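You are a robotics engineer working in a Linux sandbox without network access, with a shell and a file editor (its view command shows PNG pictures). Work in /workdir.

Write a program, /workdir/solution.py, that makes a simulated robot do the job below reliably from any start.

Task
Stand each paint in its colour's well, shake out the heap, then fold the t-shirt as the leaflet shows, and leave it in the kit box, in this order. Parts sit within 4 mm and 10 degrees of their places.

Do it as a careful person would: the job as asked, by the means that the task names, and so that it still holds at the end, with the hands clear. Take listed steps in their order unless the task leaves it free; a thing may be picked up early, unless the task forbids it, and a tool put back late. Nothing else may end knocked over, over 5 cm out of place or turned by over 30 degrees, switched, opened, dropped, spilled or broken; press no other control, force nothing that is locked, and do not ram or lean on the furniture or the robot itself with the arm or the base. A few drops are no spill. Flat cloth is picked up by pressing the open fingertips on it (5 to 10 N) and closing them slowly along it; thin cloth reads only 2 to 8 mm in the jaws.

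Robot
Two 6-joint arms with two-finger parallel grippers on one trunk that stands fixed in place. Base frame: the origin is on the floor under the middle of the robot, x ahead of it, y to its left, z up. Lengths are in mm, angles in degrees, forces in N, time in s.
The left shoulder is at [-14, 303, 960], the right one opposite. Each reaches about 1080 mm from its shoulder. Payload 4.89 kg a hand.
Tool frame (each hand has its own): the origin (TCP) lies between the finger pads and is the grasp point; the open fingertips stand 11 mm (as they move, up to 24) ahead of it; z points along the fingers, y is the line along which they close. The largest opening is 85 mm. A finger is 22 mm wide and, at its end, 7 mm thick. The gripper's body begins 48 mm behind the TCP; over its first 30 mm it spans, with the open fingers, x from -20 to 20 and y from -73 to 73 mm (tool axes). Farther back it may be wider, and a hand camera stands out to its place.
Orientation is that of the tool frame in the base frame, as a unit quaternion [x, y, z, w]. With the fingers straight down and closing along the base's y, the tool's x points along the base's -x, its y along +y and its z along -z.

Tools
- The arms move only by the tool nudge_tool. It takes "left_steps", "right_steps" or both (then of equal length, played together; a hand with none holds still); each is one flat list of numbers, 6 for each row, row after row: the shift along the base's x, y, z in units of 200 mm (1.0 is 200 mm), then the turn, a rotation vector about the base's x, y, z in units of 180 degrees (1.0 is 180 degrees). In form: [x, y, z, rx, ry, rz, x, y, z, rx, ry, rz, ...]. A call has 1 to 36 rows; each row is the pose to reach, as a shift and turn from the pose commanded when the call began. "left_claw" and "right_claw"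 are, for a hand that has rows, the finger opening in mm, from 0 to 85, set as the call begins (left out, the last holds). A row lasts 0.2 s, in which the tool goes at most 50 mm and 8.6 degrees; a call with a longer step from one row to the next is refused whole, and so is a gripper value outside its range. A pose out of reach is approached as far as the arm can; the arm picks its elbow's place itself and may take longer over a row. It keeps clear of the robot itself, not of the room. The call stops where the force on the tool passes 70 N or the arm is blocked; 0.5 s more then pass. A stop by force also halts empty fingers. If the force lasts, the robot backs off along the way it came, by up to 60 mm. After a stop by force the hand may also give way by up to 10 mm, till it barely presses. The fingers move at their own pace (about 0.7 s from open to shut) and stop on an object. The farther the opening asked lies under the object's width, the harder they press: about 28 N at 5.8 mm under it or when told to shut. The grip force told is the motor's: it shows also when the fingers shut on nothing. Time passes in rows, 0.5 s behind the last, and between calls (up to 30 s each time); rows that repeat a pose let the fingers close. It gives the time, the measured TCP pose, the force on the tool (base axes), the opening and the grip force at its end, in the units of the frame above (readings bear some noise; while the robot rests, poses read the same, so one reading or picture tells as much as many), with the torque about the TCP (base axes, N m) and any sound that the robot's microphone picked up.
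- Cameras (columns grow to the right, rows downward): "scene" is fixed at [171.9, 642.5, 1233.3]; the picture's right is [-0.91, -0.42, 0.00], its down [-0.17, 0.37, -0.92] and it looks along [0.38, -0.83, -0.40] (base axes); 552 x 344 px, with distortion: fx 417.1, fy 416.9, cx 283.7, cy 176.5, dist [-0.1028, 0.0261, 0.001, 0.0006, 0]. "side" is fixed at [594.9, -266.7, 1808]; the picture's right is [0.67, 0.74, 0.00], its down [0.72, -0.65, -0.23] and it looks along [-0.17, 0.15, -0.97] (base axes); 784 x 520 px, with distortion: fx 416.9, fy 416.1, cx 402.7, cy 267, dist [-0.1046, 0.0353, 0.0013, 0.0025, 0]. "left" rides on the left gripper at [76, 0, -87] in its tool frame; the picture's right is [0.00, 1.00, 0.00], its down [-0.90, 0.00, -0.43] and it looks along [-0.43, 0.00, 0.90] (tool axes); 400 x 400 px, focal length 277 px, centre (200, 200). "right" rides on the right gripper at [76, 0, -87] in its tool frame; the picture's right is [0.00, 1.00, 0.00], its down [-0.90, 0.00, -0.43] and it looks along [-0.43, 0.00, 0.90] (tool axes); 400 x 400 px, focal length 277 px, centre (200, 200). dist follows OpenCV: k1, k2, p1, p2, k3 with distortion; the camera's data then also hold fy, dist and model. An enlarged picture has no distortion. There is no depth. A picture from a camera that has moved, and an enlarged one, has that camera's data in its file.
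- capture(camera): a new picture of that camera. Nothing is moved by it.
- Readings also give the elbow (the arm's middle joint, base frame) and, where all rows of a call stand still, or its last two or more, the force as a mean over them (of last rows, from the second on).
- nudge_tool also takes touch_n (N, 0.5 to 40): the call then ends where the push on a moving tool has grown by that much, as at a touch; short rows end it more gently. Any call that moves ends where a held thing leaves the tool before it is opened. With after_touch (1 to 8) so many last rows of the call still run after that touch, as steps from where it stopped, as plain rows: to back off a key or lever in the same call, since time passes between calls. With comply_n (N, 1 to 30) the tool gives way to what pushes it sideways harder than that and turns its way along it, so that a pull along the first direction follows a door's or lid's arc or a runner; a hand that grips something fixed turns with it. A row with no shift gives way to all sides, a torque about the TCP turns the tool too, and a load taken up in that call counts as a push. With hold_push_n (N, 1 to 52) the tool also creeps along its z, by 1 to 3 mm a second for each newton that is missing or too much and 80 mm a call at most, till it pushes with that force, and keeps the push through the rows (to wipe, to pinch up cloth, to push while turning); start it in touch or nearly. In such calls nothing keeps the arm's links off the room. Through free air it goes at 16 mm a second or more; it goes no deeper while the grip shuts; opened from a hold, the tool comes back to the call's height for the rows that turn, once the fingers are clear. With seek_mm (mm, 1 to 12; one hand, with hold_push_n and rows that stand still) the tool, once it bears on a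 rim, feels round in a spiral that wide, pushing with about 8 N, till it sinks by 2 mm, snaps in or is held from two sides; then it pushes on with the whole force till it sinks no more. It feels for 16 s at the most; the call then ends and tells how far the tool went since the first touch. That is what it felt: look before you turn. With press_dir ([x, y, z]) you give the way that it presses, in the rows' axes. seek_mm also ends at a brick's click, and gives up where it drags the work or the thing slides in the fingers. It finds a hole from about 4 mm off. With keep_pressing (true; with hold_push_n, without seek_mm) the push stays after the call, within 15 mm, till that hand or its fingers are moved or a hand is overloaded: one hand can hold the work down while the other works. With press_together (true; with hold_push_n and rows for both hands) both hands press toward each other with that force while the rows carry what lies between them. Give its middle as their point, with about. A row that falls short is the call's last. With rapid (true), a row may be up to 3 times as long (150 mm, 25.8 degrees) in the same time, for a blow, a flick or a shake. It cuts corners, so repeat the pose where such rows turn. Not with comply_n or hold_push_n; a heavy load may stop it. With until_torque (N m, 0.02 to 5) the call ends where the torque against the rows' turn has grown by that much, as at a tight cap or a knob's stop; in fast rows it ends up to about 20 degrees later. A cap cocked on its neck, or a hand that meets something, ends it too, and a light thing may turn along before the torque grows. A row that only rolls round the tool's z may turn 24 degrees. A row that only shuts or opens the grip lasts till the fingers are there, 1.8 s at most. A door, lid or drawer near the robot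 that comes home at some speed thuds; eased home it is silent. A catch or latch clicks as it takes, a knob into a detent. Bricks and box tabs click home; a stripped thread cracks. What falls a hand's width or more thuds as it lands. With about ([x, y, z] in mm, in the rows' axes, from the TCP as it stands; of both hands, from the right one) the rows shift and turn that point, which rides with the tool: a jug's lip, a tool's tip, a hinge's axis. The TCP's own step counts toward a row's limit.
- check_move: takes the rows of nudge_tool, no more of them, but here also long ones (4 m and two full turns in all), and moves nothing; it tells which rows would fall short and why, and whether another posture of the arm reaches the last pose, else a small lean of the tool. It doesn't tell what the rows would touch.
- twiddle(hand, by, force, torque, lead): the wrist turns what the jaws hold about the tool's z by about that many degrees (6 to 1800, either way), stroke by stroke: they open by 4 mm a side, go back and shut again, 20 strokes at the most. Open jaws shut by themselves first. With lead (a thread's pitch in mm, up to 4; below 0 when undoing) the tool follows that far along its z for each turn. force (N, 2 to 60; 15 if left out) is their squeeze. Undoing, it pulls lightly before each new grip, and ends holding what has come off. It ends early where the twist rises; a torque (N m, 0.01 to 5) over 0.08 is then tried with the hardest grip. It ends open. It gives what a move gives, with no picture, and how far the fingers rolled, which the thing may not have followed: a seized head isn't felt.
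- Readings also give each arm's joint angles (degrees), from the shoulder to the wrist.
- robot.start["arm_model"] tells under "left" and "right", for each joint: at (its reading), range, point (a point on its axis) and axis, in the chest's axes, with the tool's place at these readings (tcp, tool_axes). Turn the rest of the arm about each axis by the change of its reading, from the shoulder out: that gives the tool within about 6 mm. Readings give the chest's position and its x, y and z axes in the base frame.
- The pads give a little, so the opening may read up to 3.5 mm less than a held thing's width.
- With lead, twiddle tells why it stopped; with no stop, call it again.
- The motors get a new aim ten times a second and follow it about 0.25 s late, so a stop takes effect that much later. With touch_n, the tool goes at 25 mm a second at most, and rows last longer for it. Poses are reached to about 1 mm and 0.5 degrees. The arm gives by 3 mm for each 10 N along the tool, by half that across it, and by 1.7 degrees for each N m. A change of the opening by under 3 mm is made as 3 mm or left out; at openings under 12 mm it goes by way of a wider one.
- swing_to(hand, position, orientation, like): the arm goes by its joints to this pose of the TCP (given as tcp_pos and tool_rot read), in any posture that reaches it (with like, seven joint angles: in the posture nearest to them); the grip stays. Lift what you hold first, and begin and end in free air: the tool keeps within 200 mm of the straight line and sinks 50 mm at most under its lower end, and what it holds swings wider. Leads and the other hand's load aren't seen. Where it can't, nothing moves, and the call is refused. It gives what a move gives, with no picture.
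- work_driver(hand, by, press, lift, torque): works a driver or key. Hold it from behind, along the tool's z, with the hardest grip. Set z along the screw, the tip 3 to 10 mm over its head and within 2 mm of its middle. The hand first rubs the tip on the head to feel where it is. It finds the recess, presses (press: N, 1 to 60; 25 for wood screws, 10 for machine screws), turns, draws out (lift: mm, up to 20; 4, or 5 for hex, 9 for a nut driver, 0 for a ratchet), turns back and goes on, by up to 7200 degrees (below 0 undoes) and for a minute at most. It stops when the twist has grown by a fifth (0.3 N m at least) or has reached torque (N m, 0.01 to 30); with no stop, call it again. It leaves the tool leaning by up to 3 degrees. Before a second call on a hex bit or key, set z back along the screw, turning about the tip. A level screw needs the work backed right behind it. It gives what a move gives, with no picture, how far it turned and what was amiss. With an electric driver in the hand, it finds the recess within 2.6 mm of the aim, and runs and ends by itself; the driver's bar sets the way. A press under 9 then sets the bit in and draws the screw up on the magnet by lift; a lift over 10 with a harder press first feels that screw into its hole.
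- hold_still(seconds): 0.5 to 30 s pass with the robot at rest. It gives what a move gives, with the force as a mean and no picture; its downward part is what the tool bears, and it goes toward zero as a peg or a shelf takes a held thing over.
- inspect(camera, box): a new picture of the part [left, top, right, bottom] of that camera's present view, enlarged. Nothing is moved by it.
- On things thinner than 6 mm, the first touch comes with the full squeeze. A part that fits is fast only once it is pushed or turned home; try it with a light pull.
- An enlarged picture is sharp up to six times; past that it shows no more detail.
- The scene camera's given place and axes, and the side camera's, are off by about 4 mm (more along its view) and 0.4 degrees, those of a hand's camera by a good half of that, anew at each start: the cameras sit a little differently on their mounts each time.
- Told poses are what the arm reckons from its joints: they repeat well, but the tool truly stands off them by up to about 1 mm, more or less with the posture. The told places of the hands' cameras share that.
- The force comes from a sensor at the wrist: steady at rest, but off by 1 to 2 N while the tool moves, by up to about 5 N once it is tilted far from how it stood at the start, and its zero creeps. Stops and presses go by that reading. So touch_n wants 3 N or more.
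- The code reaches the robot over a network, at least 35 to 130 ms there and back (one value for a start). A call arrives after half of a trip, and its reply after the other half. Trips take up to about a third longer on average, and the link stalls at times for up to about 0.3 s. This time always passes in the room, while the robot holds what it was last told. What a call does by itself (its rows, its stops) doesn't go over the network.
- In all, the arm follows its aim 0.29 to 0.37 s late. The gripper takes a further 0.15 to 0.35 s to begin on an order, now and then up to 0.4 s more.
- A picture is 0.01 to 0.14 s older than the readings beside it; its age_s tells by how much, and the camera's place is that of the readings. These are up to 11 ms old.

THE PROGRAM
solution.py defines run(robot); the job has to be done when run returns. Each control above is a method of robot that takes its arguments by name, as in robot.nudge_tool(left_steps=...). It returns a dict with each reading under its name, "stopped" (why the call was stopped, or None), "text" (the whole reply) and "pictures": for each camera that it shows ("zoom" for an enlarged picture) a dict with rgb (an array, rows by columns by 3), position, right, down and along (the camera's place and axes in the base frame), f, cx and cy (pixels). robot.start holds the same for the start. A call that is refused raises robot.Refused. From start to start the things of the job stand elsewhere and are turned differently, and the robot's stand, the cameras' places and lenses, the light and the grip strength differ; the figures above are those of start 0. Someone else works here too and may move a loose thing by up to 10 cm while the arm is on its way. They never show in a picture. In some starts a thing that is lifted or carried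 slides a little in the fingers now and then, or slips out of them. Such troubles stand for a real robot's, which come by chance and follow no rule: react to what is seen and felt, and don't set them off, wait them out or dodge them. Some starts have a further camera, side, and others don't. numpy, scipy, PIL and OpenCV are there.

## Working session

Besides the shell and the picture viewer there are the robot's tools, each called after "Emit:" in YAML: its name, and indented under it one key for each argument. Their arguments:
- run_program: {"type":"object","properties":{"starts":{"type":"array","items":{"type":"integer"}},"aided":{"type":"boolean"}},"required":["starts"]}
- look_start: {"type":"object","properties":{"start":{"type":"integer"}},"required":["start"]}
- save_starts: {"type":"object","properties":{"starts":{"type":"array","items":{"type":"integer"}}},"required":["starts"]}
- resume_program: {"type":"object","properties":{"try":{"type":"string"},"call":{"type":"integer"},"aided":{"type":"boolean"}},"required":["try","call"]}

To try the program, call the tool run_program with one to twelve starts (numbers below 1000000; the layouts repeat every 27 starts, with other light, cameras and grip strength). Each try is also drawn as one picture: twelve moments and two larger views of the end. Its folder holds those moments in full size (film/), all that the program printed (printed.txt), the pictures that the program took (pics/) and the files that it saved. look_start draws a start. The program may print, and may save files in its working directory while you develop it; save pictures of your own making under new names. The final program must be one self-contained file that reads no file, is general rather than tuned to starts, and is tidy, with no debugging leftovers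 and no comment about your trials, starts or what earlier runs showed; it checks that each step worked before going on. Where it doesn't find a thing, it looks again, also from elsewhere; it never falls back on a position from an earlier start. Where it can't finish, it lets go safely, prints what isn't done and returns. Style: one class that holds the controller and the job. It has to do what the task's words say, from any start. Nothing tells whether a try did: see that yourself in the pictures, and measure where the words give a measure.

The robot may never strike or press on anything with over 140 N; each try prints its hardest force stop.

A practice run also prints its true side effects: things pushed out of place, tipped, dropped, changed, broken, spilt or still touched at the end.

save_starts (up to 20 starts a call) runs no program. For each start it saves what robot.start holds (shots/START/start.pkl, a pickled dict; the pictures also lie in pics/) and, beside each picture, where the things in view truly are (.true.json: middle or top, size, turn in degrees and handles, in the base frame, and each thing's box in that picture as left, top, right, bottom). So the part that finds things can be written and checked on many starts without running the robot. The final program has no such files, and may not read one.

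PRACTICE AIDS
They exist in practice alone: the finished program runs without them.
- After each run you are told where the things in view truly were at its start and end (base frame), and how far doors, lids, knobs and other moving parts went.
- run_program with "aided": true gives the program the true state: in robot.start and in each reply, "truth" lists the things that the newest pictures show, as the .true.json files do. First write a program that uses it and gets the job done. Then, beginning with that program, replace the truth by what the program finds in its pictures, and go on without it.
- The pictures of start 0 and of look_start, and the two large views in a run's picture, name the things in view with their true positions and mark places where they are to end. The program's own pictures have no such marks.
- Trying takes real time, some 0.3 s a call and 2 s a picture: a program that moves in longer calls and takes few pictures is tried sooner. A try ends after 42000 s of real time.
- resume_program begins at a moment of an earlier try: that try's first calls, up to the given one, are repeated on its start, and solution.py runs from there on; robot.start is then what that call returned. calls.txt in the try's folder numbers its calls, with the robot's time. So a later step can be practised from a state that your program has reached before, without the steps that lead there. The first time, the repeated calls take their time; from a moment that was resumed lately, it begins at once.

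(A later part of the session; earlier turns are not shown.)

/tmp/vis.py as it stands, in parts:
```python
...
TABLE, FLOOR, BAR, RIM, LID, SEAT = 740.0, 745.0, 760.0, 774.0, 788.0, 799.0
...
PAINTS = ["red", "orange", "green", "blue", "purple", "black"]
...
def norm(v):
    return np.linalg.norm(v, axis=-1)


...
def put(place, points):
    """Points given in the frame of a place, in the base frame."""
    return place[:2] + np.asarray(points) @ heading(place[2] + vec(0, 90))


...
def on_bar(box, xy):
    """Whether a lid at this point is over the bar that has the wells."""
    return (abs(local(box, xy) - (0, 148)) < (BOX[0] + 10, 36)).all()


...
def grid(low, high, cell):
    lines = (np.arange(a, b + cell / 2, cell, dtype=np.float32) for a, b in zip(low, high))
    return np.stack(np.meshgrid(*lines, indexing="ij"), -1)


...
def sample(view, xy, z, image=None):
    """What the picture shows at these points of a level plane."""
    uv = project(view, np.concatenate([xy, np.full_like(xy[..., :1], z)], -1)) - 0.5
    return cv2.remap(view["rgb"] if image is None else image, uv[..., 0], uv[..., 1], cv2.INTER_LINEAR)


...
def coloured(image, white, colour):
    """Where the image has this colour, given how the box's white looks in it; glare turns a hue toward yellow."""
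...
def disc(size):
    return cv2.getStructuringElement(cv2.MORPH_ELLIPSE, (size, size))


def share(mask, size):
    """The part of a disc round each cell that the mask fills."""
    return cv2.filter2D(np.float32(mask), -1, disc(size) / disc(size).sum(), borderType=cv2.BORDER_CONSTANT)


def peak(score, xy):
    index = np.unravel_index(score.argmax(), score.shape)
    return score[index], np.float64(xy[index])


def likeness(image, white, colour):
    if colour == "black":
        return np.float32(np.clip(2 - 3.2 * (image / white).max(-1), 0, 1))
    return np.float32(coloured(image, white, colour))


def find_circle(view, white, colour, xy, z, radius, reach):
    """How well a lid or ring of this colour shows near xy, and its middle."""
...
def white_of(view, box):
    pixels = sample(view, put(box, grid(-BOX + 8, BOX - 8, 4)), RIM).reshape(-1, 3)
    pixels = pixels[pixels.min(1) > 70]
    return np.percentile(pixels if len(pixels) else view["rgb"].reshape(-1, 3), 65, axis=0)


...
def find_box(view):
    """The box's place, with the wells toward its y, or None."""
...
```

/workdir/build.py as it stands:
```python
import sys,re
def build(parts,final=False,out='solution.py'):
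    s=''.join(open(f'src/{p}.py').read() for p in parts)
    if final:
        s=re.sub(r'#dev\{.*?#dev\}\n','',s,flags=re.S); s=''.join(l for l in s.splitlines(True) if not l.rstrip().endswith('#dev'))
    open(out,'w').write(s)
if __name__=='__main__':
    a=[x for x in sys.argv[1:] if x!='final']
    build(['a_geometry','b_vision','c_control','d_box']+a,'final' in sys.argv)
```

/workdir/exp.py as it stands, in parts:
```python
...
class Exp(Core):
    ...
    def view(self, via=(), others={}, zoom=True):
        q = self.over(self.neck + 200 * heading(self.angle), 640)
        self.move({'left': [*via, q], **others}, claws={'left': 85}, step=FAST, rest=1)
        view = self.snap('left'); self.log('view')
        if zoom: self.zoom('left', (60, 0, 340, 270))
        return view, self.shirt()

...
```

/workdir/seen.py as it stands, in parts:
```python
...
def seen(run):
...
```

```bash
cd /workdir && cat src/d_box.py
```

```text
    # The box and the paints

    def survey(self):
        """Finds the box from above, and shares out the free part of the table."""
        for shift in ((0, 0), (110, -130), (0, 180)):
            spots = {hand: vec(370, 130 + 190 * side) + shift for hand, side in SIDE.items()}
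            self.reach({hand: over(xy, TABLE + 720, 0, -8) for hand, xy in spots.items()}, 85)
            views = [self.snap(hand) for hand in ("right", "left")]
            found = [box for box in map(find_box, views) if box is not None]
            if found:
                break
        else:
            raise Miss("the kit box is not to be seen")
        self.box = found[0]
        free = beyond(self.box, MAP) < 22
        for view in views:
            free |= green(sample(view, MAP, TABLE))
        room = depth_in(cv2.morphologyEx(np.uint8(free), cv2.MORPH_CLOSE, disc(9)) > 0)
        self.spot, self.hub, self.park = lay_out(room)
        self.leaflet = find_leaflet(views[0], room)
        self.log(f'survey {self.box.round(1)} spot {self.spot} hub {self.hub} park {self.park}')  #dev

    def above_box(self, hand, height):
        return over(put(self.box, HOLLOW), TABLE + height, natural(hand, self.box, self.box[2], 180))

    def see_box(self, hand):
        """Looks at the box from close above, and follows it if it has been moved."""
        for height in (410, 410, 700, 410, 700, 410):
            view = self.look(hand, self.above_box(hand, height))
            last, box = self.box, find_box(view)
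            if box is not None:
                self.box, self.white = box, white_of(view, box)
                if height < 500 and norm((box - last)[:2]) < 25:
                    return view
        raise Miss("the kit box is not to be seen")

    def unbiased(self, hand, xy, yaw):
        """Where a point is that the hand's camera, looking straight down at this yaw, has seen at xy."""
        return xy - put(vec(0, 0, yaw), self.bias.get(hand, (0, 0)))

    def pinpoint(self, hand, colour, xy, z, radius, reach, yaw):
        """The middle of a lid or a well's ring, as seen from right above it."""
        for _ in range(3):
            view = self.look(hand, over(xy, z + 190, yaw, 0), 44)
            score, middle = find_circle(view, white_of(view, self.box), colour, xy, z, radius, reach)
            if score < 0.4:
                break
            if norm(middle - xy) < 12:
                return self.unbiased(hand, middle, yaw)
            xy = middle
        raise Miss(f"the {colour} paint or its well is not where it was")

    def calibrate(self, hand, colour, xy):
        """Finds how the camera sits on its mount, by looking at one lid from two opposite sides."""
        yaw = natural(hand, xy, outward(hand, xy) + 105 * SIDE[hand])
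        first, second = (self.pinpoint(hand, colour, xy, LID, 15, 25, turn) for turn in (yaw, yaw - 180 * SIDE[hand]))
        if norm(first - second) > 18:
            raise Miss("the paint moved while it was looked at")
        self.bias[hand] = local(vec(0, 0, yaw), (first - second) / 2)
        self.log(f'bias {self.bias[hand].round(2)}')  #dev

    def loose_paints(self, view, wells, strict):
        """Where each paint is that does not stand in its well, or None; a strict search takes no shade for black."""
        xy = put(self.box, grid(-BOX - 110, BOX + 110, 1))
        image, inside = sample(view, xy, LID), beyond(self.box, xy) < 0
        eye = np.array(view["position"])
        below = eye[:2] + (xy - eye[:2]) * (eye[2] - BAR) / (eye[2] - LID)
        places = {}
        for colour, well in wells.items():
            well, mask = put(self.box, well), coloured(image, self.white, colour)
            lid = norm(xy - well) < 10.5
            dark, light = np.percentile((image[lid] / self.white).max(1), (4, 96))
            if light - dark > 0.2 or (light > 0.75 if colour == "black" else mask[lid].mean() < 0.9):
                mask = mask * (norm(below - well) > 22) * (likeness(image, self.white, colour) if strict else 1)
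                blob = share(mask, 25) - 0.7 * share(mask, 61)
                score, middle = peak(blob + (inside & (blob > 0.27)), xy)
                self.blob = score  #dev
                places[colour] = middle if score > 0.33 else None
        return places

    def perched_paints(self, hand, wells):
        """The lids of the paints that stand or lean on the rims of these wells."""
        lids = {}
        for colour, well in wells.items():
            well = put(self.box, well)
            yaw = overhead(hand, well, BAR + 190, self.box[2])
            lid = find_perched(self.look(hand, over(well, BAR + 190, yaw, 0), 44), self.white, colour, well)
            self.note('  perched?', colour, round(float(find_perched.seen[0]), 2), local(vec(0, 0, self.box[2]), find_perched.seen[1]).round(), self.pot(colour))  #dev
            if lid is not None:
                lids[colour] = self.unbiased(hand, lid, yaw)
        return lids

    def hands_for_paints(self):
        """Both hands, first the one that works more easily in the box; the other makes room."""
        spots = put(self.box, [*WELLS[::5], *rectangle(vec(70, 90))])
        work = {side: [q for xy in spots for yaw in [natural(side, xy, self.box[2], 180)]
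                       for q in (pose(xy, LID, yaw), over(xy, LID + 190, overhead(side, xy, LID + 190, yaw), 0))]
                for side in SIDE}
        hands = sorted(SIDE, key=lambda side: strain(side, work[side], aside(OTHER[side], work[side])).max())
        self.reach({hands[1]: aside(hands[1], work[hands[0]]), hands[0]: self.at(hands[0])}, 85)
        return hands

    def stand_paints(self):
        """Stands the paints in their wells, those nearest to the wells first, and looks at each one again."""
        hands, wells, misses, fallen, doubtful = self.hands_for_paints(), None, 0, set(), set()
        for _ in range(45):
            hand = hands[misses % 6 > 3]
            try:
                view = self.see_box(hand)
                wells = wells or dict(zip(PAINTS, WELLS[well_shares(view, self.box, self.white).argmax(0)]))
                loose = self.loose_paints(view, wells, misses % 2)
                doubtful |= {colour for colour, xy in loose.items() if xy is None}
                perched = self.perched_paints(hand, {colour: wells[colour] for colour in sorted(doubtful)})
                loose, doubtful = loose | perched, set(perched)
                self.log(f'box {self.box.round(1)} loose ' + str({k: v if v is None else local(self.box, v).round().tolist() for k, v in loose.items()}))  #dev
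                if not loose:
                    return
                seen = {colour: xy for colour, xy in loose.items() if xy is not None}
                if not seen:
                    raise Miss(f"the {' and the '.join(loose)} paint is not to be seen")
                order = sorted(seen, key=lambda name: (name in fallen, -local(self.box, seen[name])[1]))
                colour = order[misses // 2 % len(seen)]
                xy, others, across = seen.pop(colour), list(seen.values()), misses % 3 == 2
                doubtful.add(colour)
                place = self.see_fallen(hand, colour, xy) if misses or colour in fallen else None
                if place is None and colour in perched and on_bar(self.box, xy):
                    self.take_down(hand, colour, xy, others, across)
                elif place is None:
                    self.stand_paint(hand, colour, xy, put(self.box, wells[colour]), others, across)
                elif colour in fallen or fallen >= set(seen):
                    self.set_upright(hand, place, others)
                else:
                    fallen.add(colour)
                misses = 0
            except Miss as miss:
                misses += 1
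                self.log(f'MISS {miss}')  #dev
                print(f"Trying again: {miss}.")
                self.let_go()
        raise Miss("not all paints stand in their wells")

    def take_paint(self, hand, colour, lid, foot, yaw, others):
        """Grips a paint by its lid, as near to this yaw as there is room, with the fingers round its foot too."""
        near, grips = [xy for xy in [*others, *put(self.box, WELLS)] if norm(xy - foot) > 24], []
        for grasp in (yaw, *(natural(hand, lid, yaw + turn, 180) for turn in (30, -30, 60, -60, 90))):
            lean = (lid - foot) @ heading(grasp + 90)
            xy = lid - np.sign(lean) * excess(abs(lean) / 2, 3) * heading(grasp + 90)
            width = 44 + excess(abs(lean), 8)
            grips.append((min(clear_of(near, fingertips(xy, grasp, width)), 3), pose(xy, SEAT, grasp), width))
        _, q, width = max(grips, key=lambda grip: grip[0])
        above = [q + rise * RISE for rise in (70, 22 + 15 * on_bar(self.box, lid))]
        self.go({hand: above}, claws={hand: min(width, 85)}, step=25, rest=1)
        self.go({hand: q}, touch_n=6)
        self.grip({hand: 24})
        self.log(f'gripped {colour} lean {local(vec(0, 0, self.box[2]), lid - foot).round()} turn {wrap(q[3] - yaw, 180):.0f} width {width:.0f}')  #dev
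        if not 27 < self.opening(hand) < 41:
            raise Miss(f"the {colour} paint is not between the fingers")
        return q[3]

    def check_paint(self, hand, colour):
        if self.opening(hand) < 27:
            raise Miss(f"the {colour} paint slipped out of the fingers")

    def set_down(self, hand, colour, others):
        """Stands the paint in the hand on the box's floor."""
        free, q = self.free_floor(others), self.at(hand)
        yaw = natural(hand, free, q[3])
        self.move({hand: [pose(q, SEAT + 60, q[3]), pose(free, SEAT + 60, yaw), pose(free, SEAT + 8, yaw)]}, step=25)
        self.check_paint(hand, colour)
        self.move({hand: pose(free, SEAT - 18, yaw)}, touch_n=4)
        self.log('set on the floor')  #dev
        self.release([hand], 42)

    def take_down(self, hand, colour, lid, others, across):
        """Takes a paint off the bar; one that leans is righted over its well, or it would jam there."""
        foot = min(put(self.box, WELLS), key=lambda well: norm(well - lid))
        yaw = natural(hand, lid, bearing(lid - foot) + 90 * (not across), 180)
        grasp = self.take_paint(hand, colour, lid, foot, yaw, others)
        self.move({hand: pose(foot, SEAT + 8, grasp)}, step=8)
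        self.check_paint(hand, colour)
        self.set_down(hand, colour, others)

    def stand_paint(self, hand, colour, lid, well, others, across):
        """Takes a paint and stands it in its well; one that is askew is first stood on the box's floor."""
        if hand not in self.bias:
            self.calibrate(hand, colour, lid)
        yaw = natural(hand, (lid + well) / 2, self.box[2], 180)
        well = self.pinpoint(hand, colour, well, BAR, 19.5, 9, overhead(hand, well, BAR + 190, yaw))
        lid = self.pinpoint(hand, colour, lid, LID, 15, 30, overhead(hand, lid, LID + 190, yaw))
        self.note('  take', colour, local(self.box, lid).round(), self.pot(colour))  #dev
        if on_bar(self.box, lid):
            return self.take_down(hand, colour, lid, others, across)
        grasp = self.take_paint(hand, colour, lid, lid, yaw, others)
        if self.opening(hand) < 32.5:
            before = well - 45 * heading(self.box[2] + 90)
            crowded = any(norm(np.linspace(lid, before, 30) - other).min() < 44 for other in others)
            z = SEAT + (52 if crowded or beyond(self.box, lid) > 0 else 26)
            self.sabotage(hand, colour, [pose(lid, z, grasp), pose(before, z, yaw), pose(well, z, yaw)])  #dev
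            if self.move({hand: [pose(lid, z, grasp), pose(before, z, yaw), pose(well, z, yaw)]}, step=25, rest=1):
                self.move({hand: pose(well, SEAT + 20, yaw)}, step=15, rest=1)
                self.move({hand: pose(well, SEAT - 0.5, yaw)}, touch_n=4)
                self.log(f'down {self.at(hand).round(1)}')  #dev
                if self.at(hand)[2] > SEAT + 10 and self.opening(hand) > 27:
                    self.grip({hand: 24}, 2, hold_push_n=7, seek_mm=4)
                    self.log(f'SEEK {self.at(hand).round(1)} {self.state["text"][:300]}')  #dev
        self.check_paint(hand, colour)
        if norm(self.at(hand)[:2] - well) > 6 or self.at(hand)[2] > SEAT + 8:
            return self.set_down(hand, colour, others)
        return self.release([hand], 42)

    def see_fallen(self, hand, colour, xy):
        """The place of a paint that lies on its side, turned toward its bottom; None if it stands."""
        yaw = overhead(hand, xy, LID + 170, outward(hand, xy))
        for _ in range(2):
            view = self.look(hand, over(xy, LID + 170, yaw, 0), 44)
            place = find_fallen(view, self.white, colour, xy)
            self.note('  fallen?', colour, round(float(find_fallen.seen), 2), place, self.pot(colour))  #dev
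            if place is None:
                return None
            xy = place[:2]
        middle = project(view, [(*xy, RIM)])[0].round()
        window = np.r_[middle - 50, middle + 50].clip(0, 400).tolist()
        end = lid_end(self.call("inspect", camera=hand, box=window)["pictures"]["zoom"], place)
        self.note('  lid end', end, np.round(lid_end.seen, 3))  #dev
        return vec(*self.unbiased(hand, xy, yaw), end + 180)

    def set_upright(self, hand, place, others):
        """Stands a fallen paint up on the box's floor; one along a wall is taken by its ends and laid clear."""
        xy, way = place[:2], np.sign(past_hollow(local(self.box, place[:2])))
        inward = local(place, put(self.box, HOLLOW))[1]
        shifted = put(place, (0, np.clip(inward, -4, 4)))
        beside, behind = fingertips(xy, place[2], 42), fingertips(shifted, place[2] + 90, 56)
        by_ends = (min((way * past_hollow(local(self.box, beside))).min(), clear_of(others, beside)) < 1
                   and min((way * beyond(self.box, behind)).min() - 5, clear_of(others, behind)) > -3)
        if by_ends:
            yaw, width, height, lean = natural(hand, xy, place[2] + 90, 180), 56, FLOOR + 13, 0
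            start = pose(shifted, FLOOR + 28, yaw)
        else:
            yaw, width, height, lean = natural(hand, xy, place[2]), 42, FLOOR + 22, -58
            start = drawn_back(pose(xy, FLOOR + 15, yaw, 20), 14)
        free, taken = self.free_floor(others), np.array([*put(self.box, WELLS), *others])
        ends = np.array([drawn_back(pose(free, height, yaw + turn, lean), 14) for turn in range(-180, 181, 20)])
        room = norm((free + 70 * heading(ends[:, 3]))[:, None] - taken).min(1)
        costs = strain(hand, ends, aside(OTHER[hand], ends), self.leaflet)
        costs += 2 * excess(85, room) + abs(ends[:, 3] - yaw) / 20
        end = ends[costs.argmin()]
        self.reach({hand: start + 75 * RISE}, width, [end])
        self.go({hand: start + 36 * RISE}, step=20, rest=1)
        if not self.move({hand: start}, touch_n=5):
            self.go({hand: self.at(hand) + 2 * RISE})
        self.grip({hand: width - 18})
        self.log(f'took fallen by_ends {by_ends} {local(self.box, xy).round()} {wrap(place[2] - self.box[2]):.0f} z {self.at(hand)[2] - start[2]:.0f} o {self.opening(hand)} cost {costs.min():.0f}')  #dev
        if self.opening(hand) < width - 16:
            raise Miss("the fallen paint is not between the fingers")
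        self.go({hand: [start + 80 * RISE, end + 70 * RISE, end + 22 * RISE]}, step=25, rest=1)
        self.move({hand: end}, touch_n=4)
        self.log('stood up')  #dev
        self.release([hand], width + 4, 80)

    def free_floor(self, others):
        """The point of the box's floor that is farthest from the other loose paints, and near the wells."""
        spots = put(self.box, grid((-60, -70), (60, 50), 10))
        room = np.min([norm(spots - other) for other in others] + [np.full(spots.shape[:2], 80)], 0)
        return peak(room - 0.05 * norm(spots - put(self.box, (0, 50))), spots)[1]

    def slide_box(self, goal):
        """Takes the box by the bar that has the wells, and slides it to a place; it is turned at the hub."""
        for _ in range(8):
            self.see_box("left")
            start, end = self.box, vec(*goal[:2], self.box[2] + wrap(goal[2] - self.box[2]))
            self.log(f'box at {start.round()} goal {end.round()}')  #dev
            if norm((end - start)[:2]) < 12 and abs(end - start)[2] < 5:
                return
            keys = [start, end]
            if abs(end - start)[2] > 20:
                keys[1:1] = vec(*self.hub, start[2]), vec(*self.hub, end[2])
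            places = np.vstack([start] + [np.linspace(a, b, 2 + int(max(norm((b - a)[:2]) / 30, abs(b - a)[2] / 6)))[1:]
                                          for a, b in zip(keys, keys[1:])])
            options = []
            for x, spin in itertools.product((-20.5, 20.5), (0, 180)):
                yaw = natural("left", put(start, (x, 141.5)), start[2] + spin) - start[2]
                path = np.array([pose(put(place, (x, 141.5)), BAR + 10, place[2] + yaw) for place in places])
                easy = np.cumprod(strain("left", path) < 15).sum()
                options.append((easy - abs(arm("left", path)[1]).max() / 300, path[:easy]))
            path = max(options, key=lambda option: option[0])[1]
            if len(path) < 2:
                break
            self.reach({"left": path[0] + 75 * RISE}, 76, path)
            self.go({"left": path[0] + 30 * RISE}, step=20)
            if self.move({"left": path[0]}, touch_n=8):
                self.grip({"left": 40})
                self.log('bar')  #dev
                if 46 < self.opening("left") < 60:
                    self.move({"left": list(path[1:])}, step=48)
                    self.box = places[len(path) - 1]
                self.log(f'slid to {self.box.round()}')  #dev
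            self.release(["left"], 72, 80)
        raise Miss("the kit box does not slide")

    def let_go(self):
        """Opens the hands that are down at the table, and lifts them."""
        for hand in SIDE:
            if self.at(hand)[2] < LID + 80:
                self.release([hand], min(self.opening(hand) + 14, 85))
```

```bash
cd /workdir && cat src/b_vision.py
```

```text
def project(view, points):
    d = np.asarray(points, np.float32) - np.float32(view["position"])
    depth = d @ np.float32(view["along"])
    uv = np.stack([d @ np.float32(view[axis]) for axis in ("right", "down")], -1) / np.maximum(depth, 1)[..., None]
    uv = uv * view["f"] + (view["cx"], view["cy"])
    uv[depth <= 1] = -1e4
    return np.float32(uv.clip(-1e4, 1e4))


def sample(view, xy, z, image=None):
    """What the picture shows at these points of a level plane."""
    uv = project(view, np.concatenate([xy, np.full_like(xy[..., :1], z)], -1)) - 0.5
    return cv2.remap(view["rgb"] if image is None else image, uv[..., 0], uv[..., 1], cv2.INTER_LINEAR)


def chroma(image):
    image = cv2.GaussianBlur(image.astype(np.float32), (0, 0), 1)
    return image / (image.sum(-1, keepdims=True) + 12)


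def green(image):
    c = chroma(image)
    return c[..., 1] - c[..., 0] > 0.05


def yellow(image):
    c = chroma(image)
    return (c[..., 0] - c[..., 2] > 0.2) & (c[..., 1] - c[..., 2] > 0.12)


def coloured(image, white, colour):
    """Where the image has this colour, given how the box's white looks in it; glare turns a hue toward yellow."""
    hue, saturation, value = cv2.split(cv2.cvtColor(np.float32(image / white), cv2.COLOR_RGB2HSV))
    hue -= 7 * (image[..., 0] > 249)
    label = abs(wrap(hue[..., None] - vec(*HUES.values()))).argmin(-1)
    label[(saturation < 0.26) | (value < 0.22)] = COLOURS.index("black")
    label[(saturation < 0.26) & (value > 0.54) | (value == 0)] = COLOURS.index("pale")
    return label == COLOURS.index(colour)


def disc(size):
    return cv2.getStructuringElement(cv2.MORPH_ELLIPSE, (size, size))


def share(mask, size):
    """The part of a disc round each cell that the mask fills."""
    return cv2.filter2D(np.float32(mask), -1, disc(size) / disc(size).sum(), borderType=cv2.BORDER_CONSTANT)


def peak(score, xy):
    index = np.unravel_index(score.argmax(), score.shape)
    return score[index], np.float64(xy[index])


def likeness(image, white, colour):
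    if colour == "black":
        return np.float32(np.clip(2 - 3.2 * (image / white).max(-1), 0, 1))
    return np.float32(coloured(image, white, colour))


def find_circle(view, white, colour, xy, z, radius, reach):
    """How well a lid or ring of this colour shows near xy, and its middle."""
    patch = xy + grid((-reach - 25,) * 2, (reach + 25,) * 2, 0.25)
    out = norm(grid((-25, -25), (25, 25), 0.25)) - radius
    kernel = -out * np.exp(-out**2 / 4) / (out + radius + 1)
    response = cv2.filter2D(likeness(sample(view, patch, z), white, colour), -1, kernel / kernel[out < 0].sum())
    return peak(np.where(norm(patch - xy) <= reach, response, -1), patch)


def find_perched(view, white, colour, well):
    """The lid of a pot that stands or leans out over the ring of its well, seen from right above; or None."""
    eye, z = np.array(view["position"]), LID + 10
    ring = find_circle(view, white, colour, well, BAR, 19.5, 8)[1]
    ring = eye[:2] + (ring - eye[:2]) * (eye[2] - z) / (eye[2] - BAR)
    xy = ring + grid((-64, -64), (64, 64), 0.5)
    image, out = sample(view, xy, z), norm(xy - ring)
    shows = coloured(image, white, colour) & (likeness(image, white, colour) > 0.3)
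    score, lid = peak(share((2 * shows - 1) * (out > 18), 59) * (out < 45), xy)
    find_perched.seen = score, lid - ring  #dev
    return lid if score > 0.1 else None


def find_fallen(view, white, colour, xy):
    """The middle and the axis of a pot of this colour that lies on its side near xy, or None."""
    patch, window, scores = xy + grid((-70, -70), (70, 70), 0.5), grid((-34, -34), (34, 34), 0.5), []
    image = likeness(sample(view, patch, BAR), white, colour)
    for yaw in range(0, 180, 3):
        points = abs(local(vec(0, 0, yaw), window))
        out = (points - (22.5, 15)).max(-1)
        ends, rim = (out < 0) & (points[..., 0] > 9), (out > 0) & (out < 4)
        scores.append(cv2.filter2D(image, -1, np.float32(ends / ends.sum() - rim / rim.sum())))
    score, place = peak(np.max(scores, 0) * (norm(patch - xy) < 36), np.dstack([patch, 3 * np.argmax(scores, 0)]))
    find_fallen.seen = score  #dev
    return place if score > 0.56 else None


def lid_end(view, place):
    """The bearing of that end of a fallen pot which has the dark groove under the lid."""
    depths = []
    for way in (1, -1):
        light = np.log(sample(view, put(place, way * grid((7, -7), (14.5, 7), 0.25)), RIM).sum(2).mean(1) + 10)
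        depths.append((np.minimum(light[:-12], light[12:]) - light[6:-6]).max())
    lid_end.seen = depths  #dev
    return place[2] + 180 * np.argmax(depths)


def white_of(view, box):
    pixels = sample(view, put(box, grid(-BOX + 8, BOX - 8, 4)), RIM).reshape(-1, 3)
    pixels = pixels[pixels.min(1) > 70]
    return np.percentile(pixels if len(pixels) else view["rgb"].reshape(-1, 3), 65, axis=0)


def well_shares(view, box, white):
    """How much of each paint's colour each well shows."""
    patches = [sample(view, put(box, well + grid((-14, -14), (14, 14), 2)), BAR) for well in WELLS]
    return np.array([[coloured(patch, white, colour).mean() for colour in PAINTS] for patch in patches])


def fit_box(view, guess, level):
    """The place near a guess where the box's outline lies on the picture's edges."""
    edge = along(rectangle(BOX), 4)
    normals = np.sign(edge) * (abs(edge) >= BOX - 1e-6)
    solid = cv2.GaussianBlur(np.float32(~green(view["rgb"])), (0, 0), 3)
    light = np.minimum(view["rgb"][..., 0], np.float32(1.5 * level))

    def mismatch(fit, image, reach):
        inner, outer = (put(fit, edge * (1 + fit[3] / 170) + way * reach * normals)[None] for way in (-1, 1))
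        return (sample(view, outer, RIM, image) - sample(view, inner, RIM, image)).mean()

    fit = vec(*guess, 0)
    for image, reach in ((solid, 10), (light, 3), (light, 1)):
        simplex = np.vstack([fit, fit + reach * np.diag((1, 1, 0.4, 0.3 * (image is light)))])
        options = {"initial_simplex": simplex, "xatol": 0.05}
        fit = minimize(mismatch, fit, (image, reach), "Nelder-Mead", options=options).x
    return fit[:3]


def find_box(view):
    """The box's place, with the wells toward its y, or None."""
    xy = MAP[::3, ::3]
    image = sample(view, xy, RIM)
    table = green(image)
    if table.sum() < 500:
        return None
    level = np.median(image[table][:, 1])
    pale = np.float32(np.clip(image[..., 0] / level - 0.6, 0, 1) * ~table)
    window, scores = grid((-240, -240), (240, 240), 6), []
    for yaw in range(0, 180, 3):
        out = beyond(vec(0, 0, yaw), window)
        inner, outer = (out < 0) & (out > -24), (out > 4) & (out < 24)
        template = np.float32(inner / inner.sum() - outer / outer.sum())
        scores.append(cv2.filter2D(pale, -1, template, borderType=cv2.BORDER_CONSTANT))
    places, score = np.dstack([xy, 3 * np.argmax(scores, 0)]), np.max(scores, 0)
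    fits = []
    for _ in range(4):
        guess = peak(score, places)[1]
        score[norm(xy - guess[:2]) < 22] = 0
        box = fit_box(view, guess, level)
        for place in (box, box - (0, 0, 180)):
            shares = well_shares(view, place, white_of(view, box))
            if len(set(shares.argmax(1)[shares.max(1) > 0.45])) >= 5:
                fits.append((shares.max(1).sum(), *place))
    return vec(*max(fits)[1:]) if fits else None


def lookup(field, xy):
    """A map's values at these points."""
    cell = np.float32((np.reshape(xy, (1, -1, 2)) - MAP[0, 0]) / 2).reshape(-1, 1, 2)
    parts = [cv2.remap(field, part[..., 1], part[..., 0], cv2.INTER_LINEAR, borderMode=cv2.BORDER_REPLICATE)
             for part in np.array_split(cell, len(cell) // 30000 + 1)]
    return np.concatenate(parts).reshape(np.shape(xy)[:-1])


def depth_in(mask):
    """How far each point of the map is inside the mask; below zero outside."""
    inside, outside = (cv2.distanceTransform(np.uint8(part), cv2.DIST_L2, 5) for part in (mask, ~mask))
    return 2 * (inside - outside) - np.float32(2 * mask - 1)


def lay_out(room):
    """Places for the flat shirt, for turning the box and for the box to wait, given the distance to obstacles."""
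    spots, choices = grid((200, -160), (320, 200), 10), []
    needed = np.vstack([along(SHIRT, 30), (LENGTH - 20, BODY + 45), (LENGTH + 25, BODY + 45)])
    for yaw in (0, -5, -10, -15, -20):
        clear = np.minimum(lookup(room, spots[:, :, None] + put(vec(0, 0, yaw), needed)), 25)
        front = np.minimum(lookup(room, spots), 60)
        awkward = 0.03 * spots[..., 0] + 0.08 * abs(spots[..., 1] + 30) - yaw / 2
        merit = clear.min(-1) + clear.mean(-1) + 0.2 * front - awkward
        choices.append((merit.max(), *peak(merit, spots)[1], yaw))
    spot = vec(*max(choices)[1:])
    lanes = grid((400, -100), (520, spot[1] + 560), 10)
    lane = lanes[np.minimum(lookup(room, lanes[:, 20:]).min(1), 230).argmax(), :17]
    hub = peak(np.minimum(lookup(room, lane), 230) - 0.05 * abs(lane[:, 1]), lane)[1]
    return spot, hub, vec(hub[0], spot[1] + 450, -90)


def contours(mask):
    return cv2.findContours(np.uint8(mask), cv2.RETR_EXTERNAL, cv2.CHAIN_APPROX_NONE)[0]


def filled(contour):
    return cv2.fillPoly(np.zeros(MAP.shape[:2], np.uint8), [contour], 1) > 0


def outline(mask):
    cells = max(contours(mask), key=len)[:, 0]
    return np.float64(MAP[cells[:, 1], cells[:, 0]])


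def find_cloth(view, z=TABLE + 4):
    """The shirt on the map: the largest yellow patch that has the table round it, or None."""
    image = sample(view, MAP, z)
    table = green(image)
    top = cv2.findNonZero(cv2.erode(np.uint8(table), disc(5)))
    if top is None:
        return None
    cloth = cv2.morphologyEx(np.uint8(yellow(image) & filled(cv2.convexHull(top))), cv2.MORPH_CLOSE, disc(5))
    patches = [filled(contour) for contour in contours(cloth) if cv2.contourArea(contour) > 1500]
    patches = [patch for patch in patches if table[cv2.dilate(np.uint8(patch), disc(11)) > patch].mean() > 0.2]
    return max(patches, key=np.sum, default=None)


def find_leaflet(view, room):
    """For each point of the map, its distance from what stands on the table beyond the box."""
    standing = filled(cv2.convexHull(cv2.findNonZero(np.uint8(room > 10)))) & (room < 0) & (MAP[..., 0] > 500)
    heap = find_cloth(view)
    if heap is not None:
        standing &= depth_in(heap) < -16
    patches = contours(cv2.morphologyEx(np.uint8(standing), cv2.MORPH_OPEN, disc(11)))
    return -depth_in(filled(max(patches, key=cv2.contourArea))) if patches else None


def print_area(view, cloth):
    """How much of the print shows, in square mm."""
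    plain = yellow(sample(view, MAP, TABLE + 4))
    return 4 * (~plain & (depth_in(cloth) > 8)).sum()


def find_tip(cloth, merit):
    """The sharp point of the outline that has most merit, and the way into the cloth from it."""
    points = outline(cloth)
    score = merit(points) - 150 * lookup(share(cloth, 31), points) - 2 * excess(195, points[:, 0])
    tip = points[score.argmax()]
    return tip, unit(MAP[cloth & (norm(MAP - tip) < 45)].mean(0) - tip)


def find_hem(cloth, yaw):
    """How badly the far end of the cloth fits a hem with straight sides, and the shirt's place by that hem."""
    depth = depth_in(cloth)
    edge = along(np.array([(LENGTH - 160, BODY), (LENGTH, BODY), (LENGTH, -BODY), (LENGTH - 160, -BODY)]), 8)
    edge = edge[edge[:, 0] > LENGTH - 160]
    corners = cv2.approxPolyDP(np.float32(outline(cloth)), 8, True)[:, 0]
    fits = [(np.inf, 0, 0, yaw)]
    for a, b in itertools.permutations(np.float64(corners), 2):
        turn = yaw + wrap(bearing(a - b) - 90 - yaw)
        place = vec(*(a + b) / 2 - LENGTH * heading(turn), turn)
        like_hem = abs(turn - yaw) < 45 and abs(norm(a - b) - 2 * BODY) < 70
        if like_hem and lookup(depth, put(place, (LENGTH - 80, 0))) > 50:
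            fit = least_squares(lambda change: lookup(depth, put(place + change - 1, edge)), np.ones(3),
                                diff_step=0.3, loss="soft_l1", f_scale=3)
            if abs(turn + fit.x[2] - yaw) < 40:
                fits.append((abs(fit.fun).mean(), *place + fit.x - 1))
    misfit, *place = min(fits)
    return misfit, vec(*place)


def nearest(cloth, xy, inset):
    """The point nearest to xy that lies so far inside the cloth."""
    points = MAP[depth_in(cloth) > inset]
    return np.float64(points[norm(points - xy).argmin()])


def edge_of(cloth, shirt, axis, way, band):
    """How far the cloth reaches one way along an axis of the shirt, within a band across that axis."""
    points = local(shirt, outline(cloth))
    points = points[(points[:, 1 - axis] > band[0]) & (points[:, 1 - axis] < band[1]), axis]
    if not len(points):
        raise Miss("the t-shirt is not where it was")
    return np.median(points[way * points > (way * points).max() - 14]) + way


def centred(cloth, shirt, *marks):
    """The shirt's place anew, from its top edge and from its middle at two distances along it."""
    edges = [[edge_of(cloth, shirt, 1, side, (v - 30, v + 30)) for side in SIDE.values()] for v in marks]
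    near, far = put(shirt, np.c_[list(marks), np.mean(edges, 1)])
    line = vec(*near, shirt[2] + wrap(bearing(far - near) - shirt[2]))
    return vec(*put(line, (edge_of(cloth, line, 0, -1, (-90, 90)), 0)), line[2])


def find_cuff(cloth, shirt, side):
    """Where to pinch the sleeve of this side, in the shirt's frame."""
    points = local(shirt, MAP[depth_in(cloth) > 13])
    points = points[(side * points[:, 1] > BODY - 60) & (points[:, 0] < 110 + side * points[:, 1] - 140)]
    if not len(points):
        raise Miss("a sleeve is not to be seen")
    reach = points @ heading(side * 61)
    return points[reach > reach.max() - 6].mean(0)


def find_packet(view, box):
    """The points of the cloth that lies in or on the box, in the box's frame, and which of them show the print."""
    xy = grid(-BOX - 60, BOX + 60, 2)
    plain = yellow(sample(view, put(box, xy), FLOOR + 14)) & (abs(xy - (0, 150)) > (BOX[0], 32)).any(-1)
    patches = contours(cv2.morphologyEx(np.uint8(plain), cv2.MORPH_CLOSE, disc(5)))
    cloth = cv2.fillPoly(np.zeros(plain.shape, np.uint8), sorted(patches, key=cv2.contourArea)[-1:], 1)
    return xy[cloth > 0], ~plain[cloth > 0]


def jut(points):
    """How far cloth sticks out of the long sides of the folded shirt, given by its points in the box's frame."""
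    rows = np.unique(points[:, 1])[7:-23]
    edges = np.array([[(way * points[points[:, 1] == y, 0]).max() for y in rows] for way in (1, -1)])
    level = np.array([edge - theilslopes(edge, rows)[0] * rows for edge in edges])
    return (level.max(1) - np.median(level, 1)).max()
```

```bash
cd /workdir && cat t_per.py src/x_drop.py src/z_run.py && cat src/c_control.py
```

```text
import glob,json,numpy as np,cv2,sys
from PIL import Image
import build; build.build(['a_geometry','b_vision'],False,'/tmp/vis.py')
sys.path.insert(0,'/tmp'); import vis as S
def load(p):
    v=json.load(open(p[:-4]+'.json')); v['rgb']=np.array(Image.open(p).convert('RGB')); return v
t=[]; low=[]
for d in sys.argv[1:]:
    ps=sorted(glob.glob(f'runs/{d}/pics/*left.png')+glob.glob(f'runs/{d}/pics/*right.png'),key=lambda p:int(p.split('/')[-1].split('_')[0]))
    last=None; shown=0
    for p in ps:
        j=json.load(open(p[:-4]+'.json'))
        if abs(j['position'][2]-1150)<4: last=p; box=None
        elif abs(j['position'][2]-950)<3 and last:
            if box is None: b=load(last); box=S.find_box(b); white=S.white_of(b,box)
            W=S.put(box,S.WELLS); k=S.norm(W-j['position'][:2]).argmin(); v=load(p)
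            lid=S.find_perched(v,white,S.PAINTS[k],W[k]); sc,ln=S.find_perched.seen
            if lid is None: low.append(round(float(sc),2))
            elif shown<3:
                shown+=1; a=S.sample(v,W[k]+S.grid((-50,-50),(50,50),.6),798).copy(); c=(lid-W[k]+50)/.6
                cv2.circle(a,(int(c[1]),int(c[0])),25,(255,255,0),1); cv2.putText(a,f'{d[-4:]} {sc:.2f}',(2,14),0,.5,(0,0,255),1); t.append(a)
print(len(low),sorted(low)[-12:])
while len(t)%8: t.append(t[0]*0)
Image.fromarray(np.vstack([np.hstack(t[i:i+8]) for i in range(0,len(t),8)])).save('view/m.png')

    zooms = False
    dropped = None

    def peek(self):
        pass

    def sabotage(self, hand, colour, path):
        if self.dropped is None:
            self.dropped = set(); self.rng = np.random.default_rng(int(self.box[0] * 1000))
        if colour in self.dropped:
            return
        self.dropped.add(colour)
        if self.rng.random() < 0.65:
            way = unit(path[2] - path[1]); d = self.rng.uniform(-4, 34); side = vec(-way[1], way[0], 0, 0, 0, 0) * self.rng.uniform(-5, 5)
            moving = self.rng.random() < 0.6
            self.move({hand: [path[0], path[1], path[2] - (d + 12 * moving) * way + side]}, step=25, rest=1)
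            self.move({hand: [self.at(hand) + 24 * moving * way, self.at(hand) + 24 * moving * way + 5 * RISE]}, claws={hand: 40}, step=8)
            self.log(f'DROP {colour} {d:.0f} {moving}')
            raise Miss('scaffold')


def run(robot):
    np.set_printoptions(legacy='1.25', suppress=True)
    import builtins; out = builtins.print
    job = Job(robot)
    globals()['print'] = lambda *a, **k: out(*a, **k) if 'file' in k or 'Not done' in str(a[0]) else None
    job.survey()
    start = job.box
    job.do('paints', job.stand_paints)
    job.see_box('left')
    b = job.truth['kit box']; box = vec(*b['centre'][:2], b['yaw'])
    job.note('RESULT', (job.box - start).round(), [(round(norm(local(box, job.pot(c)['centre'][:2]) - w)), job.pot(c)['tilt']) for c, w in zip(PAINTS, WELLS)])
    job.log('END')


def run(robot):
    Job(robot).work()
class Job:
    """The two arms' controller, and the job that is done with it."""

    def __init__(self, robot):
        self.robot = robot
        self.state = robot.start
        self.box = self.white = self.leaflet = self.spot = self.hub = self.park = self.middle = None
        self.bias, self.pinching, self.ends, self.shunned = {}, [], [], []
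        self.astray = self.packed = False
        self.deadline = time.time() + TIME_LIMIT
        self.t0 = time.time()  #dev
        self.truth = {t['name']: t for t in robot.start.get('truth', [])}  #dev
        self.file = open('log.txt', 'w')  #dev

#dev{
    def note(self, *a):
        print(*a, file=self.file, flush=True)

    def log(self, s):
        st = self.state
        self.note(f"[{st['t']:.1f}s real {time.time()-self.t0:.0f}] {s} " + ' '.join(f"{h[0].upper()}{self.at(h).round().astype(int).tolist()} o{st[h+'_opening']} F{st[h+'_force']}" for h in SIDE))
        if hasattr(self.robot, 'tag'): self.robot.tag = s

    def sabotage(self, *a):
        pass

    def pot(self, colour):
        t = self.truth.get(colour + ' fabric paint', {})
        return {k: v for k, v in t.items() if k not in ('name', 'size', 'box')}

    def shirt(self):
        t = self.truth.get('yellow t-shirt')
        if t: self.note('    shirt', np.int32(t['own_corners']).tolist(), t['neck'], t['lies_open'], t['top_z'])
        return t

#dev}
    # The controller

    def call(self, name, **args):
        try:
            reply = getattr(self.robot, name)(**args)
        except self.robot.Refused as refusal:
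            raise Miss(f"the robot refused: {refusal}") from refusal
        if "left_tcp_pos" in reply:
            self.state = reply
        if reply.get('truth'): self.truth.update({t['name']: t for t in reply['truth']})  #dev
        if reply.get('stopped'): self.note('  stopped:', reply['stopped'][:110])  #dev
        return reply

    def at(self, hand):
        frame = Rotation.from_quat(self.state[hand + "_tool_rot"]).as_matrix()
        lean = np.degrees(np.arccos(np.clip(-frame[2, 2], -1, 1))) * unit(frame[:2, 2])
        ahead = Rotation.from_rotvec([-lean[1], lean[0], 0], degrees=True).apply(-frame[:, 0])
        joints = self.state[hand + "_joint angles"]
        near = SIDE[hand] * (joints[6] - joints[0])
        return vec(*self.state[hand + "_tcp_pos"], near + wrap(bearing(ahead) - near), *lean)

    def force(self, hand):
        return vec(*self.state[hand + "_force"])

    def opening(self, hand):
        return self.state[hand + "_opening"]

    def play(self, paths, claws=None, **options):
        """Runs through lists of poses, one for each hand; tells whether it came to their ends."""
        origins = {hand: self.at(hand) for hand in paths}
        for first in range(0, len(next(iter(paths.values()))), 36):
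            args = dict(options)
            for hand, path in paths.items():
                origin, rows = path[first - 1] if first else origins[hand], np.array(path[first:first + 36])
                turns = Rotation.from_matrix(axes(rows) @ axes(origin).T).as_rotvec() / np.pi
                args[hand + "_steps"] = np.c_[(rows - origin)[:, :3] / 200, turns].ravel().tolist()
                if claws and hand in claws:
                    args[hand + "_claw"] = float(claws[hand])
            if self.call("nudge_tool", **args)["stopped"]:
                return False
        for h in paths:  #dev
            if np.abs(self.at(h) - paths[h][-1]).max() > 6: self.note('  SHORT', h, (self.at(h) - paths[h][-1]).round())  #dev
        return all(abs(self.at(hand) - path[-1]).max() < 12 for hand, path in paths.items())

    def move(self, goals, step=45, claws=None, wait=0, rest=0, **options):
        """Takes each hand through its goal poses, at step mm a row, with still rows before and after."""
        goals = {hand: goal if isinstance(goal, list) else [goal] for hand, goal in goals.items()}
        paths = {hand: [self.at(hand)] * (wait + 1) for hand in goals}
        turn = 8.2 * max(1, step / 45)
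        for k in range(max(map(len, goals.values()))):
            legs = {hand: goal[min(k, len(goal) - 1)] - paths[hand][-1] for hand, goal in goals.items()}
            rows = int(0.999 + max(max(norm(d[:3]) / step, (abs(d[3]) + norm(d[4:])) / turn) for d in legs.values()))
            for hand, leg in legs.items():
                paths[hand] += list(paths[hand][-1] + np.outer(np.linspace(0, 1, rows + 1)[1:], leg))
        if step > 48:
            options["rapid"] = True
        paths = {hand: path[1:] + path[-1:] * max(rest, len(path) < 2) for hand, path in paths.items()}
        return self.play(paths, claws, **options)

    def go(self, goals, **options):
        if not self.move(goals, **options):
            raise Miss("an arm did not get where it was sent")

    def grip(self, claws, rows=1, **options):
        for hand, opening in claws.items():
            options.update({hand + "_claw": float(opening), hand + "_steps": [0.0] * 6 * rows})
        self.call("nudge_tool", **options)

    def release(self, hands, width, rise=60):
        goals = {hand: self.at(hand) + rise * RISE for hand in hands}
        self.move(goals, claws=dict.fromkeys(hands, width), wait=4, step=30)

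    def snap(self, camera):
        return self.call("capture", camera=camera)["pictures"][camera]

    def lifted(self, hand, z):
        """The hand's pose, raised to this height if it is lower."""
        return self.at(hand) + excess(z, self.at(hand)[2]) * RISE

    def way_to(self, goals, work):
        """Paths to these poses, above all on the table and clear of each other; an idle hand makes room."""
        start = {hand: self.lifted(hand, LID + 60) for hand in SIDE}
        ends = dict(goals)
        for hand in goals:
            if OTHER[hand] not in goals:
                poses = [*np.linspace(start[hand], goals[hand], 6), *work]
                idle = start[OTHER[hand]]
                in_way = idle[2] < TABLE + 300 or leeway(OTHER[hand], idle, poses).min() < APART + 25
                ends[OTHER[hand]] = aside(OTHER[hand], poses) if in_way else idle
        stops = {hand: [(start[hand] + ends[hand]) / 2, ends[hand], start[hand], aside(hand, ends[OTHER[hand]])]
                 for hand in SIDE}
        ways = ({hand: [start[hand], stop, ends[hand]] for hand, stop in zip(SIDE, pair)}
                for pair in itertools.product(*stops.values()))
        return min(ways, key=lambda way: effort(way, self.leaflet) + norm(np.diff([*way.values()], axis=1)).sum() / 100)

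    def reach(self, goals, width, work=()):
        """Takes open hands to these poses; arms that hold each other up are drawn apart, one at a time."""
        for apart in ((), ("left", "right", "left")):
            for hand in apart:
                self.move({hand: [self.lifted(hand, LID + 60), aside(hand, self.at(OTHER[hand]))]})
            arrived = self.move(self.way_to(goals, work), claws=dict.fromkeys(goals, width), step=FAST, rest=1)
            if arrived or self.state["stopped"]:
                break
        return arrived

    def plan(self, pinches, tracks, width, twist=0, hands=None):
        """The easiest paths on which a hand each takes a pinch (x, y, yaw) along a track."""
        plans = []
        for order in [hands] if hands else itertools.permutations(SIDE, len(pinches)):
            for spins in itertools.product((0, 180), repeat=len(pinches)):
                starts = easiest({hand: on_table(pinch[:2], natural(hand, pinch, pinch[2] + spin), width, twist)
                                  for hand, pinch, spin in zip(order, pinches, spins)}, self.leaflet)
                shifted = {hand: track + vec(*(tip_of(starts[hand]) - pinch)[:2], 0, 0)
                           for hand, pinch, track in zip(order, pinches, tracks)}
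                paths = route(starts, shifted, twist, self.leaflet)
                cost = effort(paths, self.leaflet)
                for hand, path in paths.items():
                    leans = norm(np.array(path)[:, 4:])
                    cost += (leans.mean() + leans[0]) / 2 + abs(arm(hand, path)[1]).max() / 24
                plans.append((cost, paths))
        return min(plans, key=lambda option: option[0])[1]

    def look(self, hand, q, width=85):
        self.reach({hand: q}, width)
        return self.snap(hand)
```

```bash
cd /workdir && ls runs | tail -40 | tr '\n' ' '; echo; sed -n '/def do(/,$p' src/e_cloth.py; grep -n "def on_bar" -A4 src/a_geometry.py; grep -n "def over(" -A8 src/a_geometry.py; grep -n "def overhead(" -A8 src/a_geometry.py; sed -n 1,45p src/a_geometry.py
```

```text
017_start1003 017_start1005 017_start1006 017_start1011 017_start1017 017_start1019 018_start1000 018_start1005 018_start1007 018_start1010 018_start1014 018_start1017 018_start1021 018_start1025 019_start1005 020_start216 020_start219 020_start221 020_start225 020_start226 020_start230 020_start231 020_start236 020_start237 020_start238 020_start239 020_start242 021_start242 022_start242 023_start242 024_start1030 024_start1031 024_start1033 024_start1036 024_start1039 024_start1041 024_start1043 024_start1046 024_start1048 024_start1050 
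    def do(self, what, *steps):
        """Does the steps of a part of the job; if one fails, tells so."""
        try:
            for step in steps:
                step()
        except Exception as trouble:
            import traceback; self.note(traceback.format_exc()[-600:])  #dev
            print(f"Not done: {what} ({trouble}).")
            return False
        return True

    def work(self):
        if self.do("standing the paints, and so the t-shirt too", self.survey, self.stand_paints):
            home = self.box
            self.log('PAINTS DONE')  #dev
            self.do("folding the t-shirt into the box", lambda: self.pack_shirt(home))
            self.do("putting the box back with its paints", lambda: self.put_back(home))
            self.log(f'HOME {self.box.round(1)} {home.round(1)}')  #dev
        self.do("clearing the hands", self.recover, self.clear_hands)
84:def on_bar(box, xy):
85-    """Whether a lid at this point is over the bar that has the wells."""
86-    return (abs(local(box, xy) - (0, 148)) < (BOX[0] + 10, 36)).all()
87-
88-
143:def over(xy, z, yaw=0, lean=-12):
144-    """The pose that has the hand's camera at this point."""
145-    q = pose(xy, z, yaw, lean)
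146-    q[:3] -= axes(q) @ CAMERA
147-    return q
148-
149-
150-def foot(hand):
151-    return vec(60, 420 * SIDE[hand], 960)
235:def overhead(hand, xy, z, yaw):
236-    """The yaw, this one if it is easy, at which the hand's camera can be right above this point."""
237-    q = np.array([over(xy, z, natural(hand, xy, yaw + turn), 0) for turn in (0, 90, -90, 180)])
238-    return q[(strain(hand, q, aside(OTHER[hand], q)) + (0, 10, 10, 10)).argmin(), 3]
239-
240-
241-def in_air(hand, tip, yaw, twist, near):
242-    """Poses, with their costs, that have the fingertips at this point (x, y, height over the table)."""
243-    middle = outward(hand, tip)
"""Stands the paints in their wells, then shakes out the t-shirt, folds it and lays it in the kit box.

A pose is (x, y, z, yaw, lean x, lean y): the fingers point straight down, close across the yaw's
heading, and are then leant by so many degrees toward x and y. A place is (x, y, yaw) on the table.
"""
import itertools
import time

import cv2
import numpy as np
from scipy.optimize import least_squares, minimize
from scipy.spatial.transform import Rotation
from scipy.stats import theilslopes

TABLE, FLOOR, BAR, RIM, LID, SEAT = 740.0, 745.0, 760.0, 774.0, 788.0, 799.0
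SIDE = {"left": 1, "right": -1}
OTHER = {"left": "right", "right": "left"}
UP = np.array([0.0, 0.0, 1.0])
RISE = np.array([0.0, 0.0, 1.0, 0.0, 0.0, 0.0])
CAMERA = np.array([76.0, 0.0, -87.0])
FAST, APART, TALL = 85, 65, 270
TIME_LIMIT = 30000

BOX, HOLLOW, INSIDE = np.array([(128.0, 169.0), (0.0, -25.0), (123.0, 139.0)])
WELLS = np.array([(41 * k - 102.5, 140.5) for k in range(6)])
HUES = {"red": 0, "orange": 23, "green": 116, "blue": 222, "purple": 264, "shirt": 44, "table": 164}
COLOURS = [*HUES, "black", "pale"]
PAINTS = ["red", "orange", "green", "blue", "purple", "black"]

# The flat shirt, along it from the collar line and across it from its middle; then its size when folded.
LENGTH, BODY = 430, 160
HALF = np.array([(18, 0), (0, 52), (30, 145), (75, 255), (165, 205), (145, BODY), (LENGTH, BODY)], float)
SHIRT = np.concatenate([HALF, HALF[:0:-1] * (1, -1)])
FOLDED = np.array([220.0, 180.0])


class Miss(Exception):
    """A step did not work out."""


def vec(*values):
    return np.array(values, float)


def norm(v):
```

```bash
cd /workdir && cat > t_per0.py <<'EOF'
import glob,json,numpy as np,cv2,sys,pickle
from PIL import Image
import build; build.build(['a_geometry','b_vision'],False,'/tmp/vis.py')
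sys.path.insert(0,'/tmp'); import vis as S
def load(p):
    v=json.load(open(p[:-4]+'.json')); v['rgb']=np.array(Image.open(p).convert('RGB')); return v
out=[]
for d in sys.argv[1:]:
    ps=sorted(glob.glob(f'{d}/pics/*left.png')+glob.glob(f'{d}/pics/*right.png'),key=lambda p:int(p.split('/')[-1].split('_')[0]))
    last=None
    for p in ps:
        j=json.load(open(p[:-4]+'.json'))
        if abs(j['position'][2]-1150)<4: last=p; box=None
        elif abs(j['position'][2]-950)<3 and last:
            if box is None:
                b=load(last); box=S.find_box(b)
                if box is None: last=None; continue
                white=S.white_of(b,box)
            W=S.put(box,S.WELLS); k=S.norm(W-j['position'][:2]).argmin()
            if S.norm(W[k]-j['position'][:2])<8: out.append((p,white,S.PAINTS[k],W[k],box))
pickle.dump(out,open('/tmp/per.pkl','wb')); print(len(out))
EOF
time python t_per0.py runs/020_* runs/021_* runs/022_* runs/023_* runs/024_*
```

```text
253
real	1m30.209s
user	1m28.877s
sys	0m1.360s
```

```bash
cd /workdir && cat > t_per1.py <<'EOF'
import json,numpy as np,cv2,sys,pickle
from PIL import Image
sys.path.insert(0,'/tmp'); import vis as S
from vis import *
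def load(p):
    v=json.load(open(p[:-4]+'.json')); v['rgb']=np.array(Image.open(p).convert('RGB')); return v
def fp(view, white, colour, well):
    eye, z = np.array(view["position"]), LID + 10
    ring = find_circle(view, white, colour, well, BAR, 19.5, 8)[1]
    ring = eye[:2] + (ring - eye[:2]) * (eye[2] - z) / (eye[2] - BAR)
    xy = ring + grid((-70, -70), (70, 70), 0.5)
    image, out = sample(view, xy, z), norm(xy - ring)
    shows = coloured(image, white, colour) & (likeness(image, white, colour) > 0.3)
    a = share((2 * shows - 1) * (out > 18), 59)
    sur = (share(shows * (out > 18), 91) * disc(91).sum() - share(shows * (out > 18), 69) * disc(69).sum()) / (disc(91).sum() - disc(69).sum())
    s0, l0 = peak(a * (out < 45), xy)
    s1, l1 = peak((a - 2 * sur) * (out < 45), xy)
    return s0, s1, l1, ring, l0
res=[]
for p,white,colour,well,box in pickle.load(open('/tmp/per.pkl','rb')):
    v=load(p); s0,s1,l,ring,l0=fp(v,white,colour,well)
    res.append((s0,s1,p,colour,l,ring,well,v,box))
res.sort(key=lambda r:-r[0]); t=[]; seen={}
for s0,s1,p,colour,l,ring,well,v,box in res:
    key=(p.split('/')[1],colour); seen[key]=seen.get(key,0)+1
    if seen[key]>2 or len(t)>=32: continue
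    a=sample(v,well+grid((-60,-60),(60,60),.7),798).copy(); c=(l-well+60)/.7
    cv2.circle(a,(int(c[1]),int(c[0])),21,(255,255,0),1); cv2.putText(a,f'{key[0][-4:]} {s0:.2f} {s1:.2f} {int(on_bar(box,l))}',(2,14),0,.45,(255,0,255),1); t.append(a)
while len(t)%8: t.append(t[0]*0)
Image.fromarray(np.vstack([np.hstack(t[i:i+8]) for i in range(0,len(t),8)])).save('view/m.png')
EOF
time python t_per1.py
```

```text
real	0m13.838s
user	0m12.398s
sys	0m1.506s
```

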